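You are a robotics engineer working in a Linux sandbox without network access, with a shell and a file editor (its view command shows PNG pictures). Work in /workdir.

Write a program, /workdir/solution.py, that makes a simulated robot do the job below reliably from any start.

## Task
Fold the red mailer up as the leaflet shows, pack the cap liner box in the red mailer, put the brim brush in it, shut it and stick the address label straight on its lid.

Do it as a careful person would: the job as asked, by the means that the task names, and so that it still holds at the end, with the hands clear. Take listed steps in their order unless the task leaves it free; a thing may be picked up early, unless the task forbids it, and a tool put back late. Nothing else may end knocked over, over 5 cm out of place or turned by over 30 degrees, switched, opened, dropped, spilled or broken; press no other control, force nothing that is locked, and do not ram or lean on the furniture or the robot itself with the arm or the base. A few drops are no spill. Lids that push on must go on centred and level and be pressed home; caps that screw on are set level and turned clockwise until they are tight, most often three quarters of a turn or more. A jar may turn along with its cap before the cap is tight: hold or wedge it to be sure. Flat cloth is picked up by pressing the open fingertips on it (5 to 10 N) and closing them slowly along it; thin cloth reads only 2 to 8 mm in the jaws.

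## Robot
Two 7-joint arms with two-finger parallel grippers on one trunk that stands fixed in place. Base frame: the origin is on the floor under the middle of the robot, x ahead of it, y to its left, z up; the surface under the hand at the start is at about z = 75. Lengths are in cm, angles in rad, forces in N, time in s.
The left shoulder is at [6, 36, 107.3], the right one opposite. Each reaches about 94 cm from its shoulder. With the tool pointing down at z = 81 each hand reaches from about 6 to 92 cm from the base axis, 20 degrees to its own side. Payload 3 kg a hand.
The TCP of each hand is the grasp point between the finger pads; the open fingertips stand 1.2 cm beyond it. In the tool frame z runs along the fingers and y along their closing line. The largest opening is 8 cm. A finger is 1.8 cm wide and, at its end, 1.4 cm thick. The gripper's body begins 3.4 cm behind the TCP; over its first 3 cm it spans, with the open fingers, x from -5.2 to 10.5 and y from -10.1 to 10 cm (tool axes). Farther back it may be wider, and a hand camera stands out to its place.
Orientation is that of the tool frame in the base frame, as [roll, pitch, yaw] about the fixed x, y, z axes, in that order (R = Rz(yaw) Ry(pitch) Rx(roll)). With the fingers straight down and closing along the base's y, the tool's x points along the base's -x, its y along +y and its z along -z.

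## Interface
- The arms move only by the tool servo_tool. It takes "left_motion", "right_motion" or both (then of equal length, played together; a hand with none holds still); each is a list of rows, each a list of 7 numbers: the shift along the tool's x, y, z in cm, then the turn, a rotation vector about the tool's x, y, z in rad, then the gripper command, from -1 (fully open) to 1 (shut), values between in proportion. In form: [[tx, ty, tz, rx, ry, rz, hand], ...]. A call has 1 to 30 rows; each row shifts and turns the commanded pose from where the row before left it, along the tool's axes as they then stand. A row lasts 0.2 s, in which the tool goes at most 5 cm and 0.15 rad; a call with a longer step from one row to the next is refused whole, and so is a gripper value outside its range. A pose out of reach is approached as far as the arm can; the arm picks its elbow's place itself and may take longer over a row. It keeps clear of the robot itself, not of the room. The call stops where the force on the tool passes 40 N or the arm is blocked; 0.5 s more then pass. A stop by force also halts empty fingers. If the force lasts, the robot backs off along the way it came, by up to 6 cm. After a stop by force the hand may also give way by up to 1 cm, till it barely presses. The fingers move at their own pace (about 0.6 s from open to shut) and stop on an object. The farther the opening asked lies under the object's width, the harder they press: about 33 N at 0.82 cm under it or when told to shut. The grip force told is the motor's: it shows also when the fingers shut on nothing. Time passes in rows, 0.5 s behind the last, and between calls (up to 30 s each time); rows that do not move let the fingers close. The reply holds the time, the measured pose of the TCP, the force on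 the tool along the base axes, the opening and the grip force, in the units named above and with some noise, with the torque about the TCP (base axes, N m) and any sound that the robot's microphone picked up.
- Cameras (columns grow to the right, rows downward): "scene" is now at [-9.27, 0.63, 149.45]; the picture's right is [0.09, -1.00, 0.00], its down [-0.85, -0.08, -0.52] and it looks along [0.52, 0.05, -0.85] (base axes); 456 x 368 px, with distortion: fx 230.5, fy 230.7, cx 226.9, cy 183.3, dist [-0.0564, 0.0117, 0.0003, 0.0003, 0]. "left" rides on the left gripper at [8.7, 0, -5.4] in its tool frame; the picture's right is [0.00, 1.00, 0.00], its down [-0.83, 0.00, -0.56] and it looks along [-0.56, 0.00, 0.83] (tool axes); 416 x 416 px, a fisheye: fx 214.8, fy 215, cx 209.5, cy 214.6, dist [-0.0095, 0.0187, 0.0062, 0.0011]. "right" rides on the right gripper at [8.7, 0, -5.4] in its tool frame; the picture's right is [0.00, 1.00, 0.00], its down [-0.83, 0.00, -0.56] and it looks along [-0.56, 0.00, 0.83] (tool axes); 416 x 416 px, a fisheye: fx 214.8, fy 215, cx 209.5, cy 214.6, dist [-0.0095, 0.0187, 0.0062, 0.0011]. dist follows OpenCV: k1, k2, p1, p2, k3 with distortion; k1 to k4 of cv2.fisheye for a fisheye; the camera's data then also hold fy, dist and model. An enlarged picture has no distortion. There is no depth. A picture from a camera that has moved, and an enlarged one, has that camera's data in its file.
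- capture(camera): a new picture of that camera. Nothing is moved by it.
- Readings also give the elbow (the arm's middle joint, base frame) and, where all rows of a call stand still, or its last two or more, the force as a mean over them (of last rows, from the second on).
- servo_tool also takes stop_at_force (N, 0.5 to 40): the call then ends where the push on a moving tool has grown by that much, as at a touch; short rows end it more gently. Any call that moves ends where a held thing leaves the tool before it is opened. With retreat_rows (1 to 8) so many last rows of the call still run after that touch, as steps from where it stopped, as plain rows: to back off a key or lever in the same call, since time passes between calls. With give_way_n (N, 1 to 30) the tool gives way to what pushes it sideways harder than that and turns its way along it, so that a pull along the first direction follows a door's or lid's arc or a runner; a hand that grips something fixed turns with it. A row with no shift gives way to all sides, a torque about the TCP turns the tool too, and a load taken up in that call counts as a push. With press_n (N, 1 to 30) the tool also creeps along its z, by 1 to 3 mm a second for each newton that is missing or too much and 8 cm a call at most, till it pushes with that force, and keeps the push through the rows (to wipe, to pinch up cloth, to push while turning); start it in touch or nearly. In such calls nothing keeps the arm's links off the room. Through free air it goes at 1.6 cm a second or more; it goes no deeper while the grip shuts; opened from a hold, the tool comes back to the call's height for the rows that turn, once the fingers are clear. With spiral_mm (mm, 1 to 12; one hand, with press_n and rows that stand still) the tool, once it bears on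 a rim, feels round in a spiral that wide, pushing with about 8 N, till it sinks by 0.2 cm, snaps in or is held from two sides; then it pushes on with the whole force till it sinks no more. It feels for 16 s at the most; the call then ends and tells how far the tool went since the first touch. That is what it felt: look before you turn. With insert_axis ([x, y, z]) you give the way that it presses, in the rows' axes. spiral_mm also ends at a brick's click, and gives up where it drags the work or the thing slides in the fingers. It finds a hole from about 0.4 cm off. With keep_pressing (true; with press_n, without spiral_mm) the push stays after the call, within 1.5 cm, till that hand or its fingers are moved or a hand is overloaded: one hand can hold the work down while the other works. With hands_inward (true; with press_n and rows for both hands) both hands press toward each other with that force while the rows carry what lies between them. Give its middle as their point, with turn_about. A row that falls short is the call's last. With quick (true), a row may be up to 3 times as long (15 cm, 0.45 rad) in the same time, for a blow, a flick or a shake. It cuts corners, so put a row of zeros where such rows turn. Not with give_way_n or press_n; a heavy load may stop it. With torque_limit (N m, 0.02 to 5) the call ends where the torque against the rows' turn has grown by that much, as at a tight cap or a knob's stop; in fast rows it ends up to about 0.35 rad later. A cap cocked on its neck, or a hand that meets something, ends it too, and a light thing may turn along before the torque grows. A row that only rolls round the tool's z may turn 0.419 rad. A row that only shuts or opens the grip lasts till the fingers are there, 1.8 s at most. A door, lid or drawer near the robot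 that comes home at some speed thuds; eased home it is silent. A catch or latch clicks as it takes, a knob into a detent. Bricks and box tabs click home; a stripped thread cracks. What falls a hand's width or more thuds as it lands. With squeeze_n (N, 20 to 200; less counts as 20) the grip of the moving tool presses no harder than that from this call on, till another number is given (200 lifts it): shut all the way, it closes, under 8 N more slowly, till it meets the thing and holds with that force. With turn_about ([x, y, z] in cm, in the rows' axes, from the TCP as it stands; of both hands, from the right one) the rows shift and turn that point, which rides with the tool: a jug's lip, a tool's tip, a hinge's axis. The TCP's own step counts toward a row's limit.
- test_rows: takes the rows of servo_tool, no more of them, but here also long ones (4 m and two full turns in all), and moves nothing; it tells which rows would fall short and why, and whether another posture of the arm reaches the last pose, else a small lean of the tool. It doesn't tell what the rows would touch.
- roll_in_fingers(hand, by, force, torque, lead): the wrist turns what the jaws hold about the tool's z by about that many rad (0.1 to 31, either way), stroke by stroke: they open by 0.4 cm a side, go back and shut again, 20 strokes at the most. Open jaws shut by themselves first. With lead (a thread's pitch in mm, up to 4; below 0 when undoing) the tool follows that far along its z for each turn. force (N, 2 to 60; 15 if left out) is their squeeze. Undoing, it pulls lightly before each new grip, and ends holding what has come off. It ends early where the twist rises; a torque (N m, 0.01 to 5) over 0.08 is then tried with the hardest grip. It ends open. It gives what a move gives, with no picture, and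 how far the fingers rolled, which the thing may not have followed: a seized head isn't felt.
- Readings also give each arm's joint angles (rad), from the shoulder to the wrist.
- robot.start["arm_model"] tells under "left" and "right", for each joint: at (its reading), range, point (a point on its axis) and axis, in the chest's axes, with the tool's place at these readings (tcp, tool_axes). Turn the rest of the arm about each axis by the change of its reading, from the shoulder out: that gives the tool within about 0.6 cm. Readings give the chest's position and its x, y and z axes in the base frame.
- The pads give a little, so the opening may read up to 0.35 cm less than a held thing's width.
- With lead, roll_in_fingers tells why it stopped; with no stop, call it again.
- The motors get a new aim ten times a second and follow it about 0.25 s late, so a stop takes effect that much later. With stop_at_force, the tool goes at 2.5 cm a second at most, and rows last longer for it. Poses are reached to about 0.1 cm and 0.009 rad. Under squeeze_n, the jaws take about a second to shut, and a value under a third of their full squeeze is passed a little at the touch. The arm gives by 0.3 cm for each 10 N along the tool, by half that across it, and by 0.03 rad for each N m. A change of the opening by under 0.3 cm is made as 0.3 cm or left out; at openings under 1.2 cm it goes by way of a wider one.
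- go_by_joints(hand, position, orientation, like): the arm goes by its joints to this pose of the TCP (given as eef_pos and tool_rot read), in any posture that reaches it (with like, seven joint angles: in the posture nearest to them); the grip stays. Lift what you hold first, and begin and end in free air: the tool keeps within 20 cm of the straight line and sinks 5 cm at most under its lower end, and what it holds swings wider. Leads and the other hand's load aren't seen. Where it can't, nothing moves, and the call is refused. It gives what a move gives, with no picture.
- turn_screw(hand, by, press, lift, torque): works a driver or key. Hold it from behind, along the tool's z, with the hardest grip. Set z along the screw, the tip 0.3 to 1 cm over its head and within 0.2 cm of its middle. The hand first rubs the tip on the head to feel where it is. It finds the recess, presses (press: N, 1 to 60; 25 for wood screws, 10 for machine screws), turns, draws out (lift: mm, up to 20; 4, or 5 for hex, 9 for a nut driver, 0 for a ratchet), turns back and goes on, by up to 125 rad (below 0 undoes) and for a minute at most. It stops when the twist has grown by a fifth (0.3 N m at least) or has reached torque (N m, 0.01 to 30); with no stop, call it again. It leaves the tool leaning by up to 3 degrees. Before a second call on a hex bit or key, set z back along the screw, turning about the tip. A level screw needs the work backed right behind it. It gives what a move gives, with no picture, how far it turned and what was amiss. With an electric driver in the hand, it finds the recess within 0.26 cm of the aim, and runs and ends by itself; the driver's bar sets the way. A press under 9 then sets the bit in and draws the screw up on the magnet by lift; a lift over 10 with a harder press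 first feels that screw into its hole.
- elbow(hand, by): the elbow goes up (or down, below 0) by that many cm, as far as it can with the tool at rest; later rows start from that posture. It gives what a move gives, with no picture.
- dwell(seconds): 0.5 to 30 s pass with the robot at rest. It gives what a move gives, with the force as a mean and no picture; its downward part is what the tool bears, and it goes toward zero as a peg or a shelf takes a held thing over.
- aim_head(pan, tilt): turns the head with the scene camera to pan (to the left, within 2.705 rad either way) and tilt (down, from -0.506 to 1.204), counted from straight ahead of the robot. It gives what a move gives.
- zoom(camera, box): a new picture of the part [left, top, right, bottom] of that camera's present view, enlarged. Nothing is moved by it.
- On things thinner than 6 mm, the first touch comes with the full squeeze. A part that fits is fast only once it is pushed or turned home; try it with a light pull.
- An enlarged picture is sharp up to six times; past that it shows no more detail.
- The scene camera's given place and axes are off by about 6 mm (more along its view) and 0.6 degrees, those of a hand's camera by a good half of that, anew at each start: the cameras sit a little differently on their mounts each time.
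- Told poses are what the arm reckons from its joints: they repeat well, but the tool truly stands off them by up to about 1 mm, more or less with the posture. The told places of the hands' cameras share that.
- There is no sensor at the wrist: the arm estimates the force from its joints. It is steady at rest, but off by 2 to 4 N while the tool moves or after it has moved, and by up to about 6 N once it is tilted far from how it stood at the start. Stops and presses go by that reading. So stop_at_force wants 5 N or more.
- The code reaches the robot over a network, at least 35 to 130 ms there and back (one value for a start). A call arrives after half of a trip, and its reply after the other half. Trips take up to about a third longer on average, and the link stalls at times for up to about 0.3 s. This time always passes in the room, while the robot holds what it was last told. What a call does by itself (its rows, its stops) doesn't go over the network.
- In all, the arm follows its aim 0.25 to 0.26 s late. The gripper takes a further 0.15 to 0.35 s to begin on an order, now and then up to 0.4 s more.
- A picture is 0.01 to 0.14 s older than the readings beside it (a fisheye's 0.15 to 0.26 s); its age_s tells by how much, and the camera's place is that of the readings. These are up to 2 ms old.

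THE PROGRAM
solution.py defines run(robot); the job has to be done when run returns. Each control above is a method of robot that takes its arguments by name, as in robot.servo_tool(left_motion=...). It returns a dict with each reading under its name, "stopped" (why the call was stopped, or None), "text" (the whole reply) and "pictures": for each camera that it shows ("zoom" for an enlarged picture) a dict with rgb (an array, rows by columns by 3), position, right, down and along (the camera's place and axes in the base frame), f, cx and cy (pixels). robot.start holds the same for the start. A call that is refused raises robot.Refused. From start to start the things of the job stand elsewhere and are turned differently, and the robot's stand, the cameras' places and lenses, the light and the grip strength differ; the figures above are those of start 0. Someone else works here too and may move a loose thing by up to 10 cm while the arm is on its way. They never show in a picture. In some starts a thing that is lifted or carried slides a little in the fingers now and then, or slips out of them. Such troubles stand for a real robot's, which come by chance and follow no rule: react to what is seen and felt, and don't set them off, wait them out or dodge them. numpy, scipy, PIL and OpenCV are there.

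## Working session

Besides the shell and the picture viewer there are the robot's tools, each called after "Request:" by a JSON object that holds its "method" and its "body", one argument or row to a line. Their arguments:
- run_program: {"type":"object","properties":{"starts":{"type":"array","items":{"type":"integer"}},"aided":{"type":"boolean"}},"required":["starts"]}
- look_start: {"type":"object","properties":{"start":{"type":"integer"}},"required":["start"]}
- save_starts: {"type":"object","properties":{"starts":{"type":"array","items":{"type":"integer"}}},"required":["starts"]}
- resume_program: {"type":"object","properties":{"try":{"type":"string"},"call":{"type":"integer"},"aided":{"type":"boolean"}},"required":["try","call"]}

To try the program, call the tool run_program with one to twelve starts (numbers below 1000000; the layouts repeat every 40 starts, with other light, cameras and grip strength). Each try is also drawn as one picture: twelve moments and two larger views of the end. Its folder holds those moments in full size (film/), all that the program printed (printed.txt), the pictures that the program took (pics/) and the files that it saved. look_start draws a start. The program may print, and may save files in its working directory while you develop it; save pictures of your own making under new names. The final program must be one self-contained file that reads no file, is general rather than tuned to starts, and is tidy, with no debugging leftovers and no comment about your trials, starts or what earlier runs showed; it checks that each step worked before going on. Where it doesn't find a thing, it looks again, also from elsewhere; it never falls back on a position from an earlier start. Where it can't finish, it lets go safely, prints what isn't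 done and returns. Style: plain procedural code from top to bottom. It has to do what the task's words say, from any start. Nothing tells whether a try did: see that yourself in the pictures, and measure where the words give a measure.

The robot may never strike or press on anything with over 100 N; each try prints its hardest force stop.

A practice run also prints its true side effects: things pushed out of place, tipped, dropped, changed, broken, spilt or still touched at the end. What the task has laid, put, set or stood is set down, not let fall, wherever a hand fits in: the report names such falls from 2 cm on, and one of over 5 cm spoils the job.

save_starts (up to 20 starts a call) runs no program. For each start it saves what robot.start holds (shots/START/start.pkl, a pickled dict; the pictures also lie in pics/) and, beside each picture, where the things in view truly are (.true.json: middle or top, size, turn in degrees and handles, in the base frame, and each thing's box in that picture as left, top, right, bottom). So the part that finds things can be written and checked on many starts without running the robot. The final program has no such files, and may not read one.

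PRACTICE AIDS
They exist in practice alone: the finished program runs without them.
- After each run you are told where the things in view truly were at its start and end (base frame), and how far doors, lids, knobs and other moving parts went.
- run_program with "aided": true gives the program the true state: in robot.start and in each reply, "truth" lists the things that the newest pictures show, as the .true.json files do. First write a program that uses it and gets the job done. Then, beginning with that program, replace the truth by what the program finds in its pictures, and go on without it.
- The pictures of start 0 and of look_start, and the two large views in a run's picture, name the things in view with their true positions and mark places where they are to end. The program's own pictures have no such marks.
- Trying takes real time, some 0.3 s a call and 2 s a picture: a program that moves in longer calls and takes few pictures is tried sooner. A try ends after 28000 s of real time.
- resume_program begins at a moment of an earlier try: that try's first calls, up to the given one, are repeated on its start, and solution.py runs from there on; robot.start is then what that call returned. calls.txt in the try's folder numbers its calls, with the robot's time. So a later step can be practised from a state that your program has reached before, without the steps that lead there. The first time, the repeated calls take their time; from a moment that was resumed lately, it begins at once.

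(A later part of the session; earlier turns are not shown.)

```bash
cd /workdir/src; sed -n 1,330p c_fold.py
```

```text
# ---------------------------------------------------------------- the flat blank

OUTLINE = [(s * x, y, 0) for s in (-1, 1) for x, y in ((10.1, -11), (21.45, -4.35), (21.45, 4.35), (12.5, 18.1), (6.8, 26.1))]


def spot(name):
    """Where the mailer stands for a stage: near the table's edge and clear of the board."""
    edge, board = S["edge"], S["board"]
    x = max(edge + 6.5, 50)
    far_edge = np.interp(edge, [50.5, 54.5], [0, 1])
    far_right = np.interp(np.hypot(edge - 6, board + 36), [44, 58], [0, 1])
    far_left = np.interp(np.hypot(edge + 12, board - 9), [63, 69], [0, 1])
    feeder_beside = np.linalg.norm(apply(S["feeder"], [0, 4, 0])[:2] - [x, board - 4]) < 13
    return level(*{
        "flat": (edge + 7.5, board + 24, -90),
        "swing": (max(edge + 7.5 - 9 * far_right, 44), board + 24 - far_right, -90 - 23 * far_right),
        "crease": (max(edge + 6.5, 48.5) - 1.5 * far_edge, board + 30 - 3 * far_edge, -70 + 17 * far_edge),
        "right": (x, board + 32 + 2.5 * feeder_beside, -90),
        "left": (max(x, 52), board + 19, -90),
        "erect": (x, board + 31, -108) if feeder_beside else (x - 0.5 * far_left, board + 27 + 3 * far_left, -90 + 18 * far_left),
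    }[name])


def in_corner(frame, midway, corner, side):
    """Shut fingers standing on the table in a corner of the blank's outline, the camera to the robot's left (side 1) or right."""
    wanted = midway[:3, :3].T @ [0, side, 0]
    k = int(abs(wanted[1]) > abs(wanted[0]))
    camera = np.eye(3)[k] * np.sign(wanted[k])
    half = np.array([1.3, 1.75] if k == 0 else [1.75, 1.3])
    return tool([*(corner + np.sign(corner) * half), 0.1], DOWN, np.cross(DOWN, camera), frame)


def awkwardness(ways):
    """Grows as the hands get out of easy reach, near each other or off the clear part of the table."""
    places = {hand: np.array([T[:2, 3] for T in ways[hand]]) for hand in HANDS}
    reach = np.array([np.linalg.norm(places[hand] - SHOULDER[hand], axis=1) for hand in HANDS])
    apart = min(np.linalg.norm(places[hand] + share * (SHOULDER[hand] - places[hand]) - places[OTHER[hand]], axis=1).min()
                for hand in HANDS for share in (0, 0.15, 0.3, 0.45))
    body = np.vstack([apply(T, [[11.5, 0, 0], [-5.5, 0, 0], [0, 10.5, 0], [0, -10.5, 0]]) for hand in HANDS for T in ways[hand]])
    depth, side = body[:, 0] - S["edge"], body[:, 1] - S["board"]
    astray = max(np.minimum(depth - 14, side - 47).max(), depth.max() - 45, 0)
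    return (0.2 * astray + 0.5 * max(astray - 3, 0) + 0.5 * max(reach.max() - 76, 0) ** 2 + 0.2 * max(37 - reach.min(), 0) + 0.15 * max(22 - apart, 0)
            + 0.001 * (reach.max() - apart))


def plan_slide(goal):
    """The best ways for two hands that cage the blank and take it toward goal.

    The fingers go a little farther than the blank should, for the play in their cage.
    """
    start, plans = S["mailer"], []
    pairs = (((-12.55, 5.07), (12.55, -5.07)), ((12.55, 5.07), (-12.55, -5.07)),
             ((-7.2, 19.9), (12.55, -5.07)), ((7.2, 19.9), (-12.55, -5.07)))
    turn = yaw_of(np.linalg.inv(start) @ goal)
    for share in (1, 0.7, 0.5, 0.35, 0.2):
        end = level(*goal[:2, 3], yaw_of(start) + share * turn + np.clip(turn, -2.5, 2.5))
        if share < 1:
            toward_board = end[1, 3] - apply(end, OUTLINE)[:, 1].min()
            end[1, 3] = S["board"] + max(toward_board + 3, 16)
        shift = end[:3, 3] - start[:3, 3]
        end[:3, 3] += 0.8 * shift / max(np.linalg.norm(shift), 1)
        frames = [between(start, end, u) for u in np.linspace(0, 1, 7)]
        for corners, sides in product(pairs + tuple(pair[::-1] for pair in pairs), ((1, -1), (-1, -1))):
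            ways = {hand: [in_corner(F, frames[3], np.array(corner), side) for F in frames]
                    for hand, corner, side in zip(HANDS, corners, sides)}
            score = share - awkwardness(ways) - 0.03 * (max(y for _, y in corners) > 10) + 0.35 * sides[0]
            plans.append((score, ways, end))
    return max(plans, key=lambda plan: plan[0])[1:]


def slide_to_edge():
    """Slides the blank till its front wall stands out over the table's edge."""
    goal = spot("flat")
    for _ in range(8):
        overhang = S["edge"] - apply(S["mailer"], [5.5, -11, 0])[0]
        log(f"at {overhang:.1f} {S['mailer'][1, 3] - goal[1, 3]:.1f} {yaw_of(S['mailer']):.0f}", [])  #dev
        if 2.4 < overhang < 4.5 and abs(S["mailer"][1, 3] - goal[1, 3]) < 1.8 and gap(S["mailer"], goal)[1] < 0.12:
            return
        ways, end = plan_slide(goal)
        move({hand: route(hand, raised(ways[hand][0], 14), 0, 0) for hand in HANDS})
        before = S["mailer"]
        look()
        if gap(before, S["mailer"])[0] < 0.5:
            move({hand: [raised(ways[hand][0], z) for z in (6, 1.5, 0.7, 0.35, 0.15, 0)] for hand in HANDS})
            move(ways, step=1.2, turn=0.08)
            S["mailer"] = end
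            move({hand: [raised(aim(hand), z) for z in (1, 16)] for hand in HANDS})
            look()
    raise Setback("the blank does not slide into place")


def bear_down(hand, T, force):
    """Lowers the hand, which is just above T, till it presses there with that force."""
    free, depth = S["force"][hand][2], force / 45
    for _ in range(5):
        go(hand, raised(T, -depth), step=0.3)
        load = S["force"][hand][2] - free
        if load > force - 3:
            log("hold", [hand])  #dev
            return
        depth += min((force - load) / 30, 0.4)
    raise Setback("there is nothing under the fingers to hold down")


def hold_down(hand, x, y, lean, opening, force):
    """Presses the fingertips on a flat panel, the wrist leaning outward."""
    s = SIGN[hand]
    T = tool([x, y, 0.3 + 0.75 * sind(lean)], [-s * sind(lean), 0, -cosd(lean)], [0, -s, 0])
    travel(hand, raised(T, 1), opening)
    bear_down(hand, T, force)


def keep_flat():
    """Sets the left fingers just over the left side wall, so that the base cannot tip up."""
    T = tool([-14.5, 1, 0.8], [sind(20), 0, -cosd(20)], [0, 1, 0])
    travel("left", raised(T, 6), 0, 0)
    go("left", T, step=1.5)
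    S["tipped"] = False


def on_front(hand, angle, radius, tilt=None, off=0.0):
    """Fingertips astride the front wall, radius from its hinge, camera outward."""
    s = SIGN[hand]
    tilt = 90 - angle if tilt is None else tilt
    across = np.array([0, cosd(tilt), sind(tilt)])
    tips = np.array([5.5 * s, -4.9 - radius * cosd(angle), 0.15 + radius * sind(angle)])
    return tool(tips + off * across, [0, sind(tilt), -cosd(tilt)], -s * across)


def check_card_held(hand):
    check(0.12 < S["width"][hand] < 0.6, "the card is not in the fingers")


def lift_front():
    """Turns the overhanging front wall up with the lower finger and pinches it."""
    def under(angle):
        opening = np.interp(angle, [0, 30, 60], [5.6, 3.6, 1.6])
        return drawn_back(on_front("right", angle, 6.1, 30, opening / 2 - 0.15), -2), opening

    hold_down("left", -6, 4.3, 17, 8, 22)
    start = max(S["fold"]["front"] - 12, 0)
    travel("right", shifted(under(start)[0], [0, -2.5, 0]), 5.6, 0)
    look_before_touching()
    go("right", under(start - 3), step=2)
    go("right", *map(under, np.arange(start, 46, 5)), *[(on_front("right", 64, r, 38, 0.85), 2) for r in (4.2, 3.6)], step=1)
    S["fold"]["front"] = 58
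    log("lifted")  #dev
    go("right", (on_front("right", 62, 3.6), 1.2))
    log("astride")  #dev
    jaws("right", 0, 2)
    log("pinch")  #dev
    check_card_held("right")
    S["fold"]["front"] = 62


def carry(hand, goal):
    """Moves the mailer by the wall that the hand holds."""
    T = goal @ np.linalg.inv(S["mailer"]) @ aim(hand)
    if max(np.divide(gap(S["mailer"], goal), (1.0, 0.05))) > 1:
        go(hand, raised(aim(hand), 0.8), *easing_down(T), step=1.5, turn=0.08)
        S["mailer"] = goal
    log("carried", [hand])  #dev
    check_card_held(hand)


def swing_base():
    """Creases the back hinge by swinging the base over the lid, which is held down."""
    def swung(angle):
        return S["mailer"] @ tipping(angle) @ np.linalg.inv(S["mailer"]) @ on_front("right", max(62 - angle, 20), 3.6)

    carry("right", spot("swing"))
    hold_down("left", -10.6, 16.3, 23, 1.5, 18)
    go("right", *map(swung, [*np.linspace(0, 104, 13), 104, *np.linspace(104, 57, 6)]), step=1.5)
    log("swung")  #dev
    lift_off("left", 3)
    go("left", shifted(aim("left"), [-5, 0, 16]), parked("left", 8, 25))
    go("right", *map(swung, np.linspace(57, 0, 7)), step=1.5)
    go("right", *[on_front("right", a, 3.6) for a in (62, 75, 90, 100, 108, 100, 90, 75, 62)], step=1.5)
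    S["fold"].update(front=52, back=39)


def post(y, z, side, lean=0.0, x=1.5):
    """Open fingers side by side along x, their leading edge at (y, z), the camera trailing."""
    along = np.array([0, -side * sind(lean), -cosd(lean)])
    camera = np.array([0, side * cosd(lean), -sind(lean)])
    return tool(np.array([x, y, z]) + 0.85 * camera, along, np.cross(along, camera))


def post_on_wall(angle, radius, side, lean=0.0):
    """The post against the outside of the front (side -1) or back (side 1) wall."""
    give = np.interp(angle, [100, 140], [0, 0.15])
    return post(side * (4.9 + radius * cosd(angle) + 0.15 * sind(angle)),
                0.15 + radius * sind(angle) - 0.15 * cosd(angle) - give, side, lean)


def crease_front(top):
    way = [post(-11, 3.6, -1), post(-8, 4.4, -1), post(-6, 5.5, -1)]
    way += [post_on_wall(a, np.interp(a, [90, 130], [5.5, 5]), -1) for a in np.linspace(90, top, 10)]
    go("left", (shifted(way[0], [-6, 2, 12]), 7), raised(way[0], 6), way[0])
    go("left", *way, step=1)
    log("F")  #dev
    wait(6)
    go("left", *way[:2:-1], post(-8, 5.5, -1), post(-8, 14, -1, 0, -6), step=1.5)
    go("left", parked("left", 0))
    S["fold"]["front"] = 85


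def crease_back(top):
    """Pushes the lid over to the front from behind, then presses the back wall itself."""
    def arc(angle, radius=18.5):
        lean = np.interp(angle, [20, 60], [12, 20])
        return post(4.9 + radius * cosd(angle), radius * sind(angle), 1, lean, -0.5)

    angle = S["fold"]["back"]
    start = post(7.6 + 21.2 * cosd(angle), 21.2 * sind(angle) - 3.8, 1, 12, -0.5)
    low = [post_on_wall(a, 5.2, 1, np.interp(a, [130, 152], [20, 0])) for a in np.linspace(130, top, 7)]
    go("left", (shifted(start, [-8, -8, 12]), 7), shifted(start, [0, -2, 6.5]), shifted(start, [0, -0.5, 4]), start)
    go("left", *map(arc, np.linspace(angle - 8, 118, 10)), step=3)
    go("left", arc(124, 12), arc(131, 8), low[0], step=1.5)
    go("left", *low, step=0.3)
    log("B")  #dev
    wait(3)
    log("B")  #dev
    go("left", *low[::-1], post_on_wall(116, 5.2, 1, 16), arc(108, 12), arc(100), arc(85), step=2)
    go("left", post(14, 18, 1, 20, -0.5), post(15, 25, 1, 5, -4), parked("left", 5, 25), parked("left"), step=3)
    S["fold"]["back"] = 86


def grab_front(hand, goal=90, radius=4.1, lean=20):
    """Pinches the front wall near one end and sets it to the angle goal."""
    def at(angle, distance=radius):
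        return leaned(on_front(hand, angle, distance), lean)

    go(hand, (raised(at(S["fold"]["front"], 8), 5), 3.5), at(S["fold"]["front"], 8))
    look_before_touching()
    angle = S["fold"]["front"]
    go(hand, at(angle), step=2)
    jaws(hand, 0, 3)
    check_card_held(hand)
    go(hand, at((angle + goal) / 2), at(goal), raised(at(goal), -0.2), step=1)
    S["fold"]["front"] = goal
    log("grab", [hand])  #dev
    look()


def bring(goal, distance, turn):
    """Carries the mailer to goal by its front wall, unless it is within distance and turn of it."""
    if moved_from(goal, S["mailer"], distance, turn):
        hand = "right" if np.linalg.norm(apply(S["mailer"], [5.5, -4.9, 0])[:2] - SHOULDER["right"]) < 78 else "left"
        grab_front(hand)
        carry(hand, goal)
        let_go(hand)
        park(*HANDS)
        look()


def crease_walls():
    """Stands the front and back walls up. One hand always holds the blank, which would tip onto its lid."""
    if S["fold"]["front"] < 42 and not S["tipped"]:
        slide_to_edge()
        lift_front()
    else:
        keep_flat()
        grab_front("right", 62, 3.6, 0)
    lift_off("left", 8)
    if S["fold"]["back"] < 24:
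        swing_base()
    carry("right", spot("crease"))
    keep_flat()
    let_go("right")
    hold_down("right", 17.5, 0, 20, 7, 24)
    lift_off("left", 3)
    park("left")
    look()
    if S["fold"]["back"] < 80:
        crease_back(161)
        look()
    if S["fold"]["front"] < 80:
        crease_front(150)
    lift_off("right", 3)
    park("right")
    look()


# ---------------------------------------------------------------- ears and side walls

def one_finger(hand, tip, lean, bearing):
    """One finger's end at tip, the wrist leaning outward, or to the front by bearing."""
    s = SIGN[hand]
    out = np.array([s * cosd(bearing), -sind(bearing), 0])
    across = np.array([s * sind(bearing), cosd(bearing), 0])
    return tool(tip + 4.7 * across, -out * sind(lean) - [0, 0, cosd(lean)], [out[1], -out[0], 0])


def fold_ears(hand, top=146):
    """Folds both ears of one side well past square, so that they spring back to it."""
    s = SIGN[hand]

    def behind(angle, end, radius, height):
        tip = [s * (8 + radius * cosd(angle) + 1.13 * sind(angle)), end * (1.13 * cosd(angle) - radius * sind(angle)), height]
        wall = S["fold"]["back" if end > 0 else "front"]
        return spin([1, 0, 0], end * (wall - 90)) @ tip + [0, 4.9 * end, 0.15]

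    def at_back_ear(angle):
        radius, height, lean, bearing = (np.interp(angle, [-12, 5, 20, 35, 50, 70, 100, 130], values) for values in (
            [3.8, 3.8, 3.8, 3.7, 3.5, 3.3, 3.3, 3.3], [4, 4, 4, 4, 3.9, 3.7, 3.4, 3.2],
            [40, 39, 36, 33, 29, 25, 22, 20], [33, 50, 62, 75, 85, 90, 90, 90]))
        return one_finger(hand, behind(angle, 1, radius, height), lean, bearing)

    angles = np.linspace(-30, top, 14)
    way = [one_finger(hand, behind(a, -1, 3.3, 3.2), 5, 90) for a in angles]
    travel(hand, shifted(way[0], [2 * s, 0, 0]), 8, 0)
    go(hand, *way, step=1.5)
    wait(4)
    go(hand, *way[-2:-6:-1], shifted(way[-6], [3 * s, 0, 1]), step=1.5)
    way = [at_back_ear(a) for a in angles]
    go(hand, shifted(way[0], [2.6 * s, -5, 1.5]), shifted(way[0], [2.6 * s, 0, 0.5]), step=3)
    go(hand, *way, step=1.5)
    wait(4)
    go(hand, *way[-2:-6:-1], shifted(way[-6], [4 * s, -1, 1]), step=1.5)
    S["fold"].update({hand + " front ear": 85, hand + " back ear": 85})
    log("ears", [hand])  #dev


def astride(hand, x, z, opening, lean=0.0, pad=1):
    """Closing across a side wall, camera to the front.

    (x, z) is the end of the inner finger's pad, the outer one's (pad -1) or their middle (pad 0).
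    """
```

```bash
cd /workdir/src; sed -n 331,602p c_fold.py
```

```text
    s = SIGN[hand]
    out = np.array([s * cosd(lean), 0, -sind(lean)])
    tips = np.array([s * x, -1.2, z]) + pad * out * opening / 2
    return tool(tips, [-s * sind(lean), 0, -cosd(lean)], -s * out), opening


def raise_side(hand, top):
    """Gets a finger under the side wall while the other hand lifts the mailer, and bends it up."""
    def under(angle):
        lean, inset = np.interp(angle, [45, 88], [40, 8]), np.interp(angle, [45, 70], [1.5, 2.2])
        return astride(hand, 8.32 + 12.75 * cosd(angle) - inset * sind(lean), 0.15 + 12.75 * sind(angle) - inset * cosd(lean),
                       np.interp(angle, [45, 88], [8, 4]), lean, -1)

    holder = OTHER[hand]
    held = aim(holder)
    travel(hand, astride(hand, 23, 4, 8, 40, -1)[0], 8)
    move({hand: [astride(hand, 23, 1.25, 8, 40, -1)], holder: [raised(held, 5.5)]}, step=1.2)
    go(hand, astride(hand, 19.9, 1.25, 8, 40, -1), step=1.5)
    go(holder, *easing_down(held), step=1)
    go(hand, *map(under, np.linspace(12, top, 9)), step=2)
    log("raised", [hand])  #dev
    low = 0.55 * top - 16
    go(hand, *map(under, np.linspace(top, low + 6, 5)), shifted(under(low)[0], [3 * SIGN[hand], 0, 0]), step=2.5)
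    S["fold"].update({hand + " outer": 0.55 * top - 5, "back": 76})


def nudge_back(hand):
    """Tips the lid forward, so that the back wall springs back to upright."""
    s = SIGN[hand]

    def at(y, z, opening):
        return leaned(tool([4.5 * s, y, z], DOWN, [0, -s, 0]), 15), opening

    edge = 5.3 + 21.2 * cosd(S["fold"]["back"])
    go(hand, (shifted(risen(hand, 25), [0, 3, 0]), 8), at(edge, 24, 8), at(edge, 17.5, 8))
    go(hand, at(5, 18, 4), at(1.3 - 0.2 * S["fold"]["lid"], 18, 4), step=1.5)
    go(hand, at(6.5, 18, 8), at(6.5, 24, 8), parked(hand), step=3)


def roll_side(hand):
    """Pushes the side wall upright and rolls its inner half over the ears, between the jaws.

    A wall that has been rolled before ducks under the inner finger, so the outer one pushes it.
    """
    def through(*points):
        return [astride(hand, *point) for point in points]

    S["clicks"] = 0
    angle = S["fold"][hand + " outer"]
    x, z = 8.32 + 13.1 * cosd(angle), np.clip(12.7 * sind(angle) - 2.0, 1.6, 4.6)
    travel(hand, *astride(hand, max(x, 19.7) + 1.5, z, 4, 15), 0)
    go(hand, *through((19.7, z, 4, 15), (19, 5.3, 5, 15), (17.5, 7, 8, 15), (15, 8.3, 8, 10), (12, 9, 8, 5)), step=1.5)
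    if S["fold"][hand + " top"] + S["fold"][hand + " inner"] < 45:
        go(hand, *through((9, 9.3, 8), (7, 9, 8), (5.5, 8.2, 8), (4.8, 6.5, 8)), step=1.2)
        go(hand, *through((4.6, 5, 7), (5, 3.6, 5), (5.8, 3.2, 2.7)), step=0.7)
    else:
        go(hand, *through((9, 9.3, 8, 30), (6, 9, 8, 36), (4.4, 8.4, 6.3, 36), (4.4, 6.2, 5, 20)), step=1)
        go(hand, *through((4.6, 5, 4.4, 8), (5, 3.6, 3.8), (5.8, 3.2, 2.7)), step=0.7)
    S["fold"].update({hand + " " + part: 90 for part in ("outer", "top", "inner")})
    log("cage", [hand])  #dev


def latch_side(hand):
    """Squeezes the rolled wall to its thickness and presses it down till its tabs click.

    The fingers rise as they squeeze, so that the tabs do not jam on the base.
    """
    def at(z, opening):
        return astride(hand, 7.9, z, opening, pad=0)

    go(hand, at(2.3, 2.6), at(2.3, 2.1), step=0.4)
    for _ in range(5):
        go(hand, at(2.8, 1.4), *[at(3.1, 0.75)] * 4, step=0.12)
        if S["width"][hand] < 1.2:
            go(hand, at(1.7, 0.75), step=0.15)
            jaws(hand, 1.2, 3)
            go(hand, at(2.1, 1.2), *[at(1.35, 1.2)] * 2, step=0.15)
        log("press", [hand])  #dev
        if S["clicks"]:
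            break
        go(hand, *[at(2.3, 1.6)] * 2, step=0.3)
    go(hand, at(2.2, 1.3), at(2.6, 3.5), at(9, 3.5), step=1.5)
    check(S["clicks"], f"the {hand} wall has not clicked")
    S["fold"].update({"front": 90, "back": 90, hand + " front ear": 90, hand + " back ear": 90})


def lid_frame(lid):
    """x along the lid's hinge, y along the lid, z toward its inside."""
    back = S["fold"]["back"]
    return S["mailer"] @ pose([0, 4.9 + 6.1 * cosd(back), 0.15 + 6.1 * sind(back)], spin([1, 0, 0], back + lid))


def on_tuck(hand, lid, tuck):
    s = SIGN[hand]
    out = np.array([0, cosd(tuck), sind(tuck)])
    T = tool([3.6 * s, 9.46, 0] + 3.3 * out, -out, s * np.cross([1, 0, 0], out), lid_frame(lid))
    return leaned(T, 24)


def pinch_tuck(hand):
    def at(distance):
        return drawn_back(on_tuck(hand, S["fold"]["lid"], S["fold"]["tuck"]), distance)

    go(hand, (risen(hand, 26), 6), at(6))
    look_before_touching()
    go(hand, at(0), step=2)
    jaws(hand, 0, 4)
    log("tuck", [hand])  #dev
    check_card_held(hand)


def prepare_side(hand, name, top):
    """Takes the mailer to its spot with the other hand, folds a side's ears and loosens its wall."""
    ears = {hand + " front ear": (62, 110), hand + " back ear": (62, 110)}
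    grab_front(OTHER[hand])
    carry(OTHER[hand], spot(name))
    park(hand)
    look()
    for _ in range(2):
        if not folded(ears) and S["fold"][hand + " outer"] < 40:
            fold_ears(hand)
            park(hand)
            look()
    check(folded(ears), f"the {hand} ears do not stay in")
    if S["fold"][hand + " outer"] < 14:
        raise_side(hand, top)


def prepare_right():
    if S["mailer"][0, 3] < 52:
        bring(spot("right"), 1.5, 5)
    prepare_side("right", "right", 58)
    park("right")
    let_go("left")
    park("left")
    look()


def erect_left():
    prepare_side("left", "left", 70)
    if S["fold"]["back"] < 83:
        nudge_back("left")
    look()
    roll_side("left")
    latch_side("left")
    park("left")
    carry("right", spot("erect"))
    let_go("right")
    park(*HANDS)
    look()


def erect_right():
    bring(spot("erect"), 3, 9)
    pinch_tuck("left")
    look()
    if S["fold"]["right outer"] < 82:
        roll_side("right")
        latch_side("right")
        park("right")
        look()
    crease_wing("right")
    park("right")
    let_go("left", 5)
    park("left")
    look()


# ---------------------------------------------------------------- the lid

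def crease_wing(hand, top=158):
    s = SIGN[hand]
    frame = lid_frame(S["fold"]["lid"])

    def behind(angle):
        lean, dip = np.interp(angle, [30, 100], [45, 35]), np.interp(angle, [-10, 40, 150], [0, 15, 28])
        along = spin([1, 0, 0], dip) @ [-s * sind(lean), -cosd(lean), 0]
        axes = tool([0, 0, 0], along, [-1, 0, 0], np.eye(4))[:3, :3]
        normal = np.array([s * sind(angle), 0, -cosd(angle)])
        clear = 0.15 + 0.85 * abs(normal @ axes[:, 0]) + 1.3 * abs(normal @ axes[:, 1])
        return tool([s * (7.2 + 4 * cosd(angle)), 5.6, 4 * sind(angle)] + clear * normal, along, [-1, 0, 0], frame)

    way = [behind(a) for a in np.linspace(-25, top, 13)]
    outside = shifted(way[0], [3 * s, 0, 3])
    travel(hand, outside, 0, 2)
    go(hand, *way, step=1.2)
    log("wing")  #dev
    wait(4)
    go(hand, *way[:5:-1], shifted(way[6], [4 * s, 0, 1]), outside, step=1.5)
    S["fold"][hand + " wing"] = 90


def hold_side(force=20):
    """Lays the right fingers on the right wall's top and bears down on it."""
    def at(out, up):
        return tool([7.9 + out, 0, 7.28 + up], [-sind(80), 0, -cosd(80)], [0, 1, 0])

    go("right", (risen("right", 18), 7), tool([21, -5, 18], DOWN, [-1, 0, 0]), at(6, 5))
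    look_before_touching()
    go("right", at(0, 1.5))
    bear_down("right", at(0, 0.2), force)


def leave_side():
    A = aim("right")
    go("right", raised(A, 0.5), raised(A, 1.5), shifted(A, [6, 0, 7]), tool([21, -5, 18], DOWN, [-1, 0, 0]), parked("right"))


def fold_left_wing():
    bring(spot("erect"), 4, 15)
    pinch_tuck("right")
    look()
    crease_wing("left")
    let_go("right", 5)
    park(*HANDS)
    look()


def bend_lid_back():
    """Creases the tuck and bends the lid back out of the way."""
    bring(spot("erect"), 4, 15)
    hold_side()
    pinch_tuck("left")
    go("left", *[on_tuck("left", -a, a) for a in (*np.linspace(0, 110, 12), *np.linspace(100, 62, 5))], step=1.5)
    S["fold"].update(lid=-59, tuck=55)
    let_go("left", 5)
    go("left", parked("left", 10, 24), parked("left"))
    leave_side()
    look()


def shut_lid():
    """Brings the lid over with the tuck bent in between the open jaws, and presses it home."""
    def point(lid, y, z):
        return apply(np.linalg.inv(S["mailer"]) @ lid_frame(lid), [0.5, y, z])

    def tuck_face(lid, tuck, radius):
        return point(lid, 9.46 + radius * cosd(tuck) + 0.15 * sind(tuck), radius * sind(tuck) - 0.15 * cosd(tuck))

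    def straddle(front_pad, tilt, opening, off=0.0):
        across = np.array([0, cosd(tilt), sind(tilt)])
        return tool(front_pad + (off + opening / 2) * across, [0, sind(tilt), -cosd(tilt)], across), opening

    def pushing(lid, tuck, radius=4.6, opening=3.0):
        return straddle(tuck_face(lid, tuck, radius), -15, opening, 1.35 if lid + tuck < 75 else 0)

    def squeezing(lid, tuck, on_lid):
        pad = tuck_face(lid, tuck, 3.25)
        span = point(lid, on_lid, -0.15) - pad
        return straddle(pad, np.degrees(np.arctan2(span[2], span[1])), np.linalg.norm(span))

    def pressing(lid, on_lid=4.7, tilt=0, opening=7.5):
        return straddle(point(lid, on_lid, -0.15), tilt, opening, -opening)

    bring(spot("erect"), 4, 15)
    hold_side()
    lid, tuck = S["fold"]["lid"], S["fold"]["tuck"]
    behind, opening = pushing(lid, tuck - 25)
    go("left", (shifted(behind, [-13, -2, 3]), opening), behind)
    go("left", pushing(lid, tuck), pushing(-48, 72), pushing(-35, 82), pushing(-20, 86, 4.6, 3.5),
       pushing(-8, 86, 3.3, 5), pushing(8, 90, 3.3, 5), step=1.2)
    go("left", squeezing(22, 98, 7), squeezing(34, 108, 5.2), squeezing(45, 119, 4.4), step=0.7)
    go("left", squeezing(52, 122, 4), squeezing(58, 120, 3.8), squeezing(65, 113, 3.8), step=0.4)
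    log("l65")  #dev
    go("left", pressing(67, 4, 8, 7), pressing(74, 4.7, 3), step=0.7)
    go("left", pressing(80), pressing(85), pressing(90), raised(pressing(92)[0], -0.3), step=0.25)
    log("press")  #dev
    S["fold"].update(lid=91, tuck=89)
    lift_off("left", 6)
    park("left")
    leave_side()
    look()
```

```bash
cd /workdir/src; cat d_pack.py; ./mk; cat ../sm
```

```text
# ---------------------------------------------------------------- packing

def hand_points(opening):
    """Points on the outside of a gripper and its camera, in the tool's frame."""
    points = [(x, y, z) for x in (-2.2, 0, 2.2) for y in np.linspace(-10.2, 10.2, 11) for z in (-3.5, -6, -9)]
    points += [(x, y, z) for x in (7.4, 9.4, 11.4) for y in (-2.1, 2.1) for z in (-4.6, -8.2)]
    points += [(-5.2, y, z) for y in (-1.6, 1.6) for z in (-5, -8.5)]
    points += [(x, s * (opening / 2 + y), z) for x in (-0.9, 0.9) for s in (-1, 1) for y, z in ((0, 1.2), (1.4, 1.2), (2.6, -2.4))]
    return np.array(points)


def room(T, opening, blocks):
    """How near a hand that comes in along its fingers to T gets to any (frame, size) block."""
    points = np.vstack([apply(drawn_back(T, d), hand_points(opening)) for d in (0, 1, 2, 3.5, 5)])
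    nearest = np.inf
    for frame, size in blocks:
        outside = np.abs(apply(np.linalg.inv(frame), points)) - np.array(size) / 2
        nearest = min(nearest, np.where(outside.max(1) > 0, np.linalg.norm(outside.clip(0), axis=1), outside.max(1)).min())
    return nearest


def plan_pick(name):
    """Finds a thing and the grasp that keeps best clear of the others.

    Returns the hand, its pose, its place along the thing and its clearance.
    """
    view = seek(name)
    if name == "liner":
        find("brush", view, 12)
    _, width, height = S["size"][name]
    end, slant = (3.8, 21) if name == "liner" else (0, 0)
    blocks = [(raised(S["brush"], -S["size"]["brush"][2] / 2), S["size"]["brush"])] if name == "liner" else []
    blocks += [(S["feeder"] @ pose([0, 4.0, -3.75]), (12, 11.8, 7.5)), (S["feeder"] @ pose([0, -1.5, -0.3]), (10.5, 0.9, 0.6)),
               (S["feeder"], LABEL[0]), (S["mailer"] @ pose([0, 0, 3.2]), (17, 10.2, 6.4))]
    plans = []
    for hand in HANDS:
        for flip in (0, 180):
            foot = S[name] @ pose([0, 0, -height], spin([0, 0, 1], flip))
            natural = foot[:2, 0] @ unit([-1, -SIGN[hand]])
            for tilt in (0, -5, 5, -10, 10):
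                lowest = (width / 2 + 2.35) * abs(sind(tilt)) + 0.9 * sind(slant)
                along = spin([1, 0, 0], tilt) @ [-sind(slant), 0, -cosd(slant)]
                T = tool([end, -0.05 * tilt, max(0.25 + lowest, 0.7 if name == "liner" else 0.35)], along, spin([1, 0, 0], tilt) @ [0, -1, 0], foot)
                wrist = drawn_back(T, 20)[:2, 3]
                over = apply(S["mailer"], [SIGN[hand] * end, -2, 0])[:2]
                reach = max(np.linalg.norm(place - SHOULDER[hand]) for place in (wrist, over))
                clear = room(T, width + 2, blocks)
                score = min(clear, 1.2) - 0.02 * abs(tilt) - 0.02 * reach - 0.5 * max(reach - 77, 0) - 10 * max(-0.1 - natural, 0)
                plans.append((score, hand, T, end, clear))
    say("plan", name, [(round(float(p[0]), 2), p[1], round(float(p[4]), 2)) for p in sorted(plans, key=lambda plan: -plan[0])[:2]])  #dev
    return max(plans, key=lambda plan: plan[0])[1:]


def drag(name, hand, ahead):
    """Slides a thing under the fingertips till it lies that far ahead of the label on the feeder."""
    top = pose(S[name][:3, 3], S["feeder"][:3, :3])
    distance = ahead + apply(np.linalg.inv(S["feeder"]), top[:3, 3])[1]
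    tips = [0, 0.85 + 0.7 * np.sign(distance), 0.3]
    T = max((tool(tips, [0, sind(20), -cosd(20)], [s, 0, 0], top) for s in (-1, 1)), key=lambda T: T[:2, 0] @ [-1, -SIGN[hand]])
    go(OTHER[hand], (aside(OTHER[hand]), 8))
    travel(hand, drawn_back(T, 10), 3.5, 0)
    go(hand, drawn_back(T, 1), step=2)
    bear_down(hand, T, 8)
    go(hand, pose(-distance * top[:3, 1]) @ aim(hand), step=0.5)
    lift_off(hand, 10)


def pick(name, hand, T):
    """Takes a thing across its width, after a last look at it."""
    width = S["size"][name][1]
    go(OTHER[hand], (aside(OTHER[hand]), 8))
    travel(hand, drawn_back(T, 12), width + 2, 0)
    for distance in (12, 4):
        go(hand, drawn_back(T, distance), step=3)
        wait(0.5)
        check(still_there(name, hand_view(hand), if_unseen=distance < 5) or S["attempt"] > 2, f"the {name} has been moved")
    go(hand, T, step=1.2, stop_at_force=12, retries=0)
    go(hand, (raised(T, -0.1), width + 0.8), raised(T, -0.25))
    jaws(hand, 0, 6, squeeze_n=20)
    log("gripped", [hand])  #dev
    check(abs(S["width"][hand] - width) < 1.0, f"the {name} is not in the fingers")
    S["load"] = dict(name=name, hand=hand, way_back=[drawn_back(T, 11), T], opening=width + 2)


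def place(name, hand, end):
    """Carries what the hand holds around the lid and over the mailer, wherever that is by then, and sets it down inside."""
    def at(distance):
        s = SIGN[hand]
        return drawn_back(tool([s * end, 0.35, 3.8 if name == "liner" else 2.45], [0, sind(7), -cosd(7)], [0, -s, 0]), distance)

    go(hand, drawn_back(aim(hand), 3), drawn_back(aim(hand), 11), step=2)
    x, y, _ = apply(np.linalg.inv(S["mailer"]), aim(hand)[:3, 3])
    if y > 0:
        travel(hand, shifted(at(9), [np.copysign(21, x) - SIGN[hand] * end, 0, 0]), 0, 0)
    for _ in range(3):
        check(np.linalg.norm(at(0)[:2, 3] - SHOULDER[hand]) < 80, "the mailer is out of reach")
        travel(hand, at(9), 0, 0)
        before = S["mailer"]
        look()
        check_load()
        if not moved_from(before, S["mailer"], 1.0, 5):
            break
    go(hand, at(8), at(1.2), step=1)
    S[name], S["load"] = S["mailer"], None
    with suppress(Setback):
        go(hand, at(0), step=0.4, stop_at_force=9, retries=0)
    log("down", [hand])  #dev
    jaws(hand, S["size"][name][1] + 0.6, 4, squeeze_n=200)
    go(hand, at(9), step=1.5)


def packed(name, hand):
    """Looks into the mailer for the liner box, or for the brush, which shows dark on it in blue light."""
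    view = overlook(hand, S["mailer"][:3, 3], 24)
    T, score = max((match([view], lie, RED, raised(S["mailer"], CARD + 1.7), 3, 180) for lie in LIES["liner"]), key=lambda fit: fit[1])
    blue = sample(view["rgb"], project(view, apply(T, [(x, y, 0) for x in np.linspace(-4.8, 4.8, 25) for y in np.linspace(-1.9, 1.9, 11)])))[:, 2]
    say("  packed?", name, round(score, 2), np.mean(blue < 0.55 * np.percentile(blue, 92)).round(2))  #dev
    return score > 0.6 if name == "liner" else np.mean(blue < 0.55 * np.percentile(blue, 92)) > 0.36


def pack(name):
    bring(spot("erect"), 4, 15)
    if on_board(S[name]) or not packed(name, "left"):
        hand, T, end, clearance = plan_pick(name)
        if clearance < 0.1 and on_board(S[name]):
            drag(name, hand, 11.3 if name == "liner" else 16)
            hand, T, end, _ = plan_pick(name)
        pick(name, hand, T)
        place(name, hand, end)
        check(packed(name, hand), f"the {name} is not in the mailer")
    park(*HANDS)
    look()


# ---------------------------------------------------------------- the label

def nipping(frame, y, z, pitch=32):
    """Fingertips at (0, y, z) of frame, pointing along its y and down, one above the other."""
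    return tool([0, y, z], [0, cosd(pitch), -sind(pitch)], [0, -sind(pitch), -cosd(pitch)], frame)


def facing_robot(T, height):
    """Straight down over the place of T, the camera toward the robot."""
    return tool([*T[:2, 3], TABLE + height], DOWN, [0, 1, 0], np.eye(4))


def take_label(pitch=50):
    """Lifts the end that stands out from the feeder, pinches it and peels the label off."""
    def under(angle, opening):
        end = nipping(S["feeder"], -1.95 - 2.3 * cosd(angle), 2.3 * sind(angle), pitch)
        return end @ pose([0, -opening / 2, 1.36]), opening

    from_above = seek("label")
    before, above = S["feeder"], nipping(S["feeder"], -6, 11, pitch)
    go("right", (risen("right", 24), 4), facing_robot(above, 22))
    go_in_posture("right", above, ELBOW_OUT)
    go("right", above, nipping(S["feeder"], -4.5, 4, pitch))
    wait(0.5)
    check(find_label([from_above, hand_view("right")], 1.5, 0) and not moved_from(before, S["feeder"], 0.7, 4),
          "the feeder has been moved")
    go("right", nipping(S["feeder"], -4.5, -0.3, pitch), under(-10, 4), step=1)
    go("right", *[under(a, np.interp(a, [0, pitch], [4, 1.2])) for a in np.linspace(0, pitch, 5)], step=0.5)
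    go("right", (under(pitch, 0)[0], 0), (under(pitch, 0)[0], 0))
    log("nipped", ["right"])  #dev
    go("right", *[nipping(S["feeder"], y, z, pitch) for y, z in ((-2.4, 1.4), (-2.2, 2.5), (-1.9, 4), (-1.9, 6))], step=0.6)
    go("right", nipping(S["feeder"], -4, 14, pitch), step=2)
    log("peeled", ["right"])  #dev
    wait(0.5)
    check(not find_label([hand_view("right"), scene_view(before[:3, 3], 14)], 1.5, 0), "the label has stayed on the feeder")
    S["load"] = dict(name="label", hand="right", way_back=[facing_robot(above, 22), above, nipping(before, -2.4, 1.4, pitch)], opening=1.2)


def label_place():
    return S["mailer"] @ pose([2.7, 0, 6.4])


def dab(x, y, z):
    """The left hand's shut fingers, leaning away from the right hand, with their lowest edge at a point."""
    out = unit([-1, 1, 0])
    return tool([x, y, z + 0.41 + 0.035 * (y - 3)], -out * sind(28) - [0, 0, cosd(28)], [out[1], -out[0], 0])


def lay_label():
    """Rolls the label onto the lid from its far end, pins it and lets go."""
    def laid(length):
        free = 7 - length
        slope = 32 + 5 * free / 7
        return nipping(label_place(), 4.25 - length - free * cosd(slope), free * sind(slope))

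    for _ in range(3):
        move({"right": [raised(laid(0), 7)], "left": [parked("left")]}, step=3)
        before = S["mailer"]
        look()
        if not moved_from(before, S["mailer"], 1.0, 5):
            break
    go("right", raised(laid(0), 1), step=2)
    travel("left", drawn_back(dab(0, 3, 7.4), 8), 8, 2)
    go("right", *map(laid, (0, 1.5, 3, 4.5)), step=0.4)
    S["load"] = None
    go("left", (drawn_back(dab(2.2, 3, 7.4), 3), 0), dab(2.2, 3, 7.4), step=2)
    go("left", dab(2.2, 3, 6.0), step=0.3)
    log("pin")  #dev
    held = aim("right")
    go("right", (shifted(held, [0, 0.3, 0.5]), 1.2))
    go("right", shifted(held, [0, -3.5, 0.5]), step=0.4)
    go("right", shifted(held, [8, -6, 8]))


def press_label():
    travel("left", dab(2.7, 3.6, 7.2), 0, 0)
    for y in (3.6, 2.2, 0.8, -0.6, -2, -3.2):
        go("left", raised(aim("left"), 1.2), dab(2.7, y, 7.2), dab(2.7, y, 6.4), dab(2.7, y, 6.0), step=1)
    lift_off("left", 6)
    park(*HANDS)


def label_on_lid():
    """Where the label lies relative to its place on the lid, or None."""
    views = look()
    T, score = match(views, LABEL, RED, raised(label_place(), 0.2), 4, 20)
    found("label", score, T)  #dev
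    return np.linalg.inv(label_place()) @ T if score > 0.25 else None


def apply_label():
    if not loaded("right") and label_on_lid() is None:
        take_label()
    if loaded("right"):
        lay_label()
    press_label()
    error = label_on_lid()
    check(error is not None, "the label is not on the lid")
    if abs(yaw_of(error)) > 6 or abs(error[1, 3]) > 1.2:
        raise Unfinished("the label has gone on askew")


# ---------------------------------------------------------------- the job

def free_hand(hand, keep_label):
    """Lets go and draws the hand out along its fingers. What it carries goes back first."""
    S["aim"][hand] = S["at"][hand]
    opening = min(S["width"][hand] + 1.5, 8)
    if loaded(hand) and not (keep_label and S["load"]["name"] == "label"):
        load, S["load"] = S["load"], None
        if S["width"][hand] > 1 or load["name"] == "label":
            go(hand, drawn_back(aim(hand), 6), step=2)
            travel(hand, load["way_back"][0], 0, 5)
            go(hand, *load["way_back"][1:], step=1.2)
            opening = load["opening"]
        else:
            S[load["name"]] = level(*aim(hand)[:2, 3], 0)
    jaws(hand, opening, 3, squeeze_n=200)
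    go(hand, drawn_back(aim(hand), 7), step=1.5)


def clear_hands(keep_label):
    """Frees both hands, lifts them and unwinds the arms."""
    for action in (lambda hand: free_hand(hand, keep_label), lambda hand: go(hand, risen(hand, 30))):
        for hand in sorted(HANDS, key=lambda hand: S["opening"][hand] == 0):
            try:
                action(hand)
            except Setback as trouble:
                print(f"The {hand} hand is held up: {trouble}.")
    for hand in HANDS:
        T = aside(hand) if hand == "left" else within_reach(hand, tool([55, -30, TABLE + 32], DOWN, [0, 1, 0], np.eye(4)))
        go_in_posture(hand, facing_robot(T, 34), ELBOW_UP)


UPRIGHT = (76, 104)
STEPS = [  # what is to be done, how, and the range of angles in which it leaves hinges
    ("stand the front and back walls upright", crease_walls, {"front": UPRIGHT, "back": UPRIGHT}),
    ("fold the right ears in", prepare_right, {"right front ear": (60, 110), "right back ear": (60, 110), "right outer": (12, 100)}),
    ("roll the left wall over its ears", erect_left, {"left outer": (82, 100), "left inner": (60, 120)}),
    ("roll the right wall over its ears", erect_right, {"right outer": (82, 100), "right inner": (60, 120), "right wing": UPRIGHT}),
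    ("fold the lid's wings in", fold_left_wing, {"left wing": UPRIGHT}),
    ("crease the tuck flap", bend_lid_back, {"lid": (-80, -35), "tuck": (35, 80)}),
    ("pack the cap liner box", lambda: pack("liner"), {}),
    ("put the brim brush in", lambda: pack("brush"), {}),
    ("shut the mailer", shut_lid, {"lid": (77, 105)}),
    ("stick the label on", apply_label, {}),
]


def carry_out(what, step, result):
    """Does a step and checks it; after a setback, clears the hands, looks afresh and tries again."""
    for attempt in range(5):
        S["attempt"] = attempt
        try:
            if attempt or any(S["wound"].values()):
                clear_hands(keep_label=True)
                if attempt:
                    find_mailer()
                park(*HANDS)
                look()
            say("==", what, attempt, S["last"]["time"])  #dev
            if not (result and folded(result)):
                step()
            check(folded(result), "the card has not stayed as it was folded")
            return
        except (Setback, S["robot"].Refused) as trouble:
            print(f"Setback in trying to {what}: {trouble}.")
            setback(trouble)  #dev
    raise Unfinished("too many setbacks")


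def run(robot):
    S.update(robot=robot, at={}, force={}, width={}, elbow={}, wound={}, clicks=0, load=None, tipped=False,
             correction=dict.fromkeys((*HANDS, "scene"), np.eye(4)))
    read(robot.start)
    S.update(aim=dict(S["at"]), opening=dict(S["width"]))
    remaining = list(STEPS)
    try:
        survey()
        while remaining:
            carry_out(*remaining[0])
            remaining.pop(0)
        print("The mailer is folded, packed, shut and labelled.")
    except (Setback, Unfinished, robot.Refused) as trouble:
        clear_hands(keep_label=False)
        print(f"Stopped: {trouble}. Not done: {'; '.join(step[0] for step in remaining)}.")
        setback(trouble)  #dev
#!/bin/bash
# sm RUN : short summary of a batch
for d in /workdir/runs/$1*; do echo "== $(basename $d) $(tail -1 $d/calls.txt | cut -c1-12) looks<.8: $(grep -oE 'look #[0-9]+ q0\.[0-7][0-9]' $d/log.txt | cut -c6- | head -6| tr '\n' ' ')"
grep -E "SETBACK|thud|crack|!!|STOP" $d/log.txt | grep -v "left the tool" | cut -c1-150 | head -${2:-6}
echo "  $(grep -E 'found|packed' $d/log.txt | sed -E 's/ *found #[0-9]+ (..)[a-z]* q0/\1/; s/ \[.*//; s/ *packed\? (..)[a-z]* /P\1/' | head -24| tr '\n' ' ') press:$(grep -c '^\[press' $d/log.txt)"; grep END $d/log.txt | cut -c5-46 | tr '\n' ' '; echo; done; date +%T
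```

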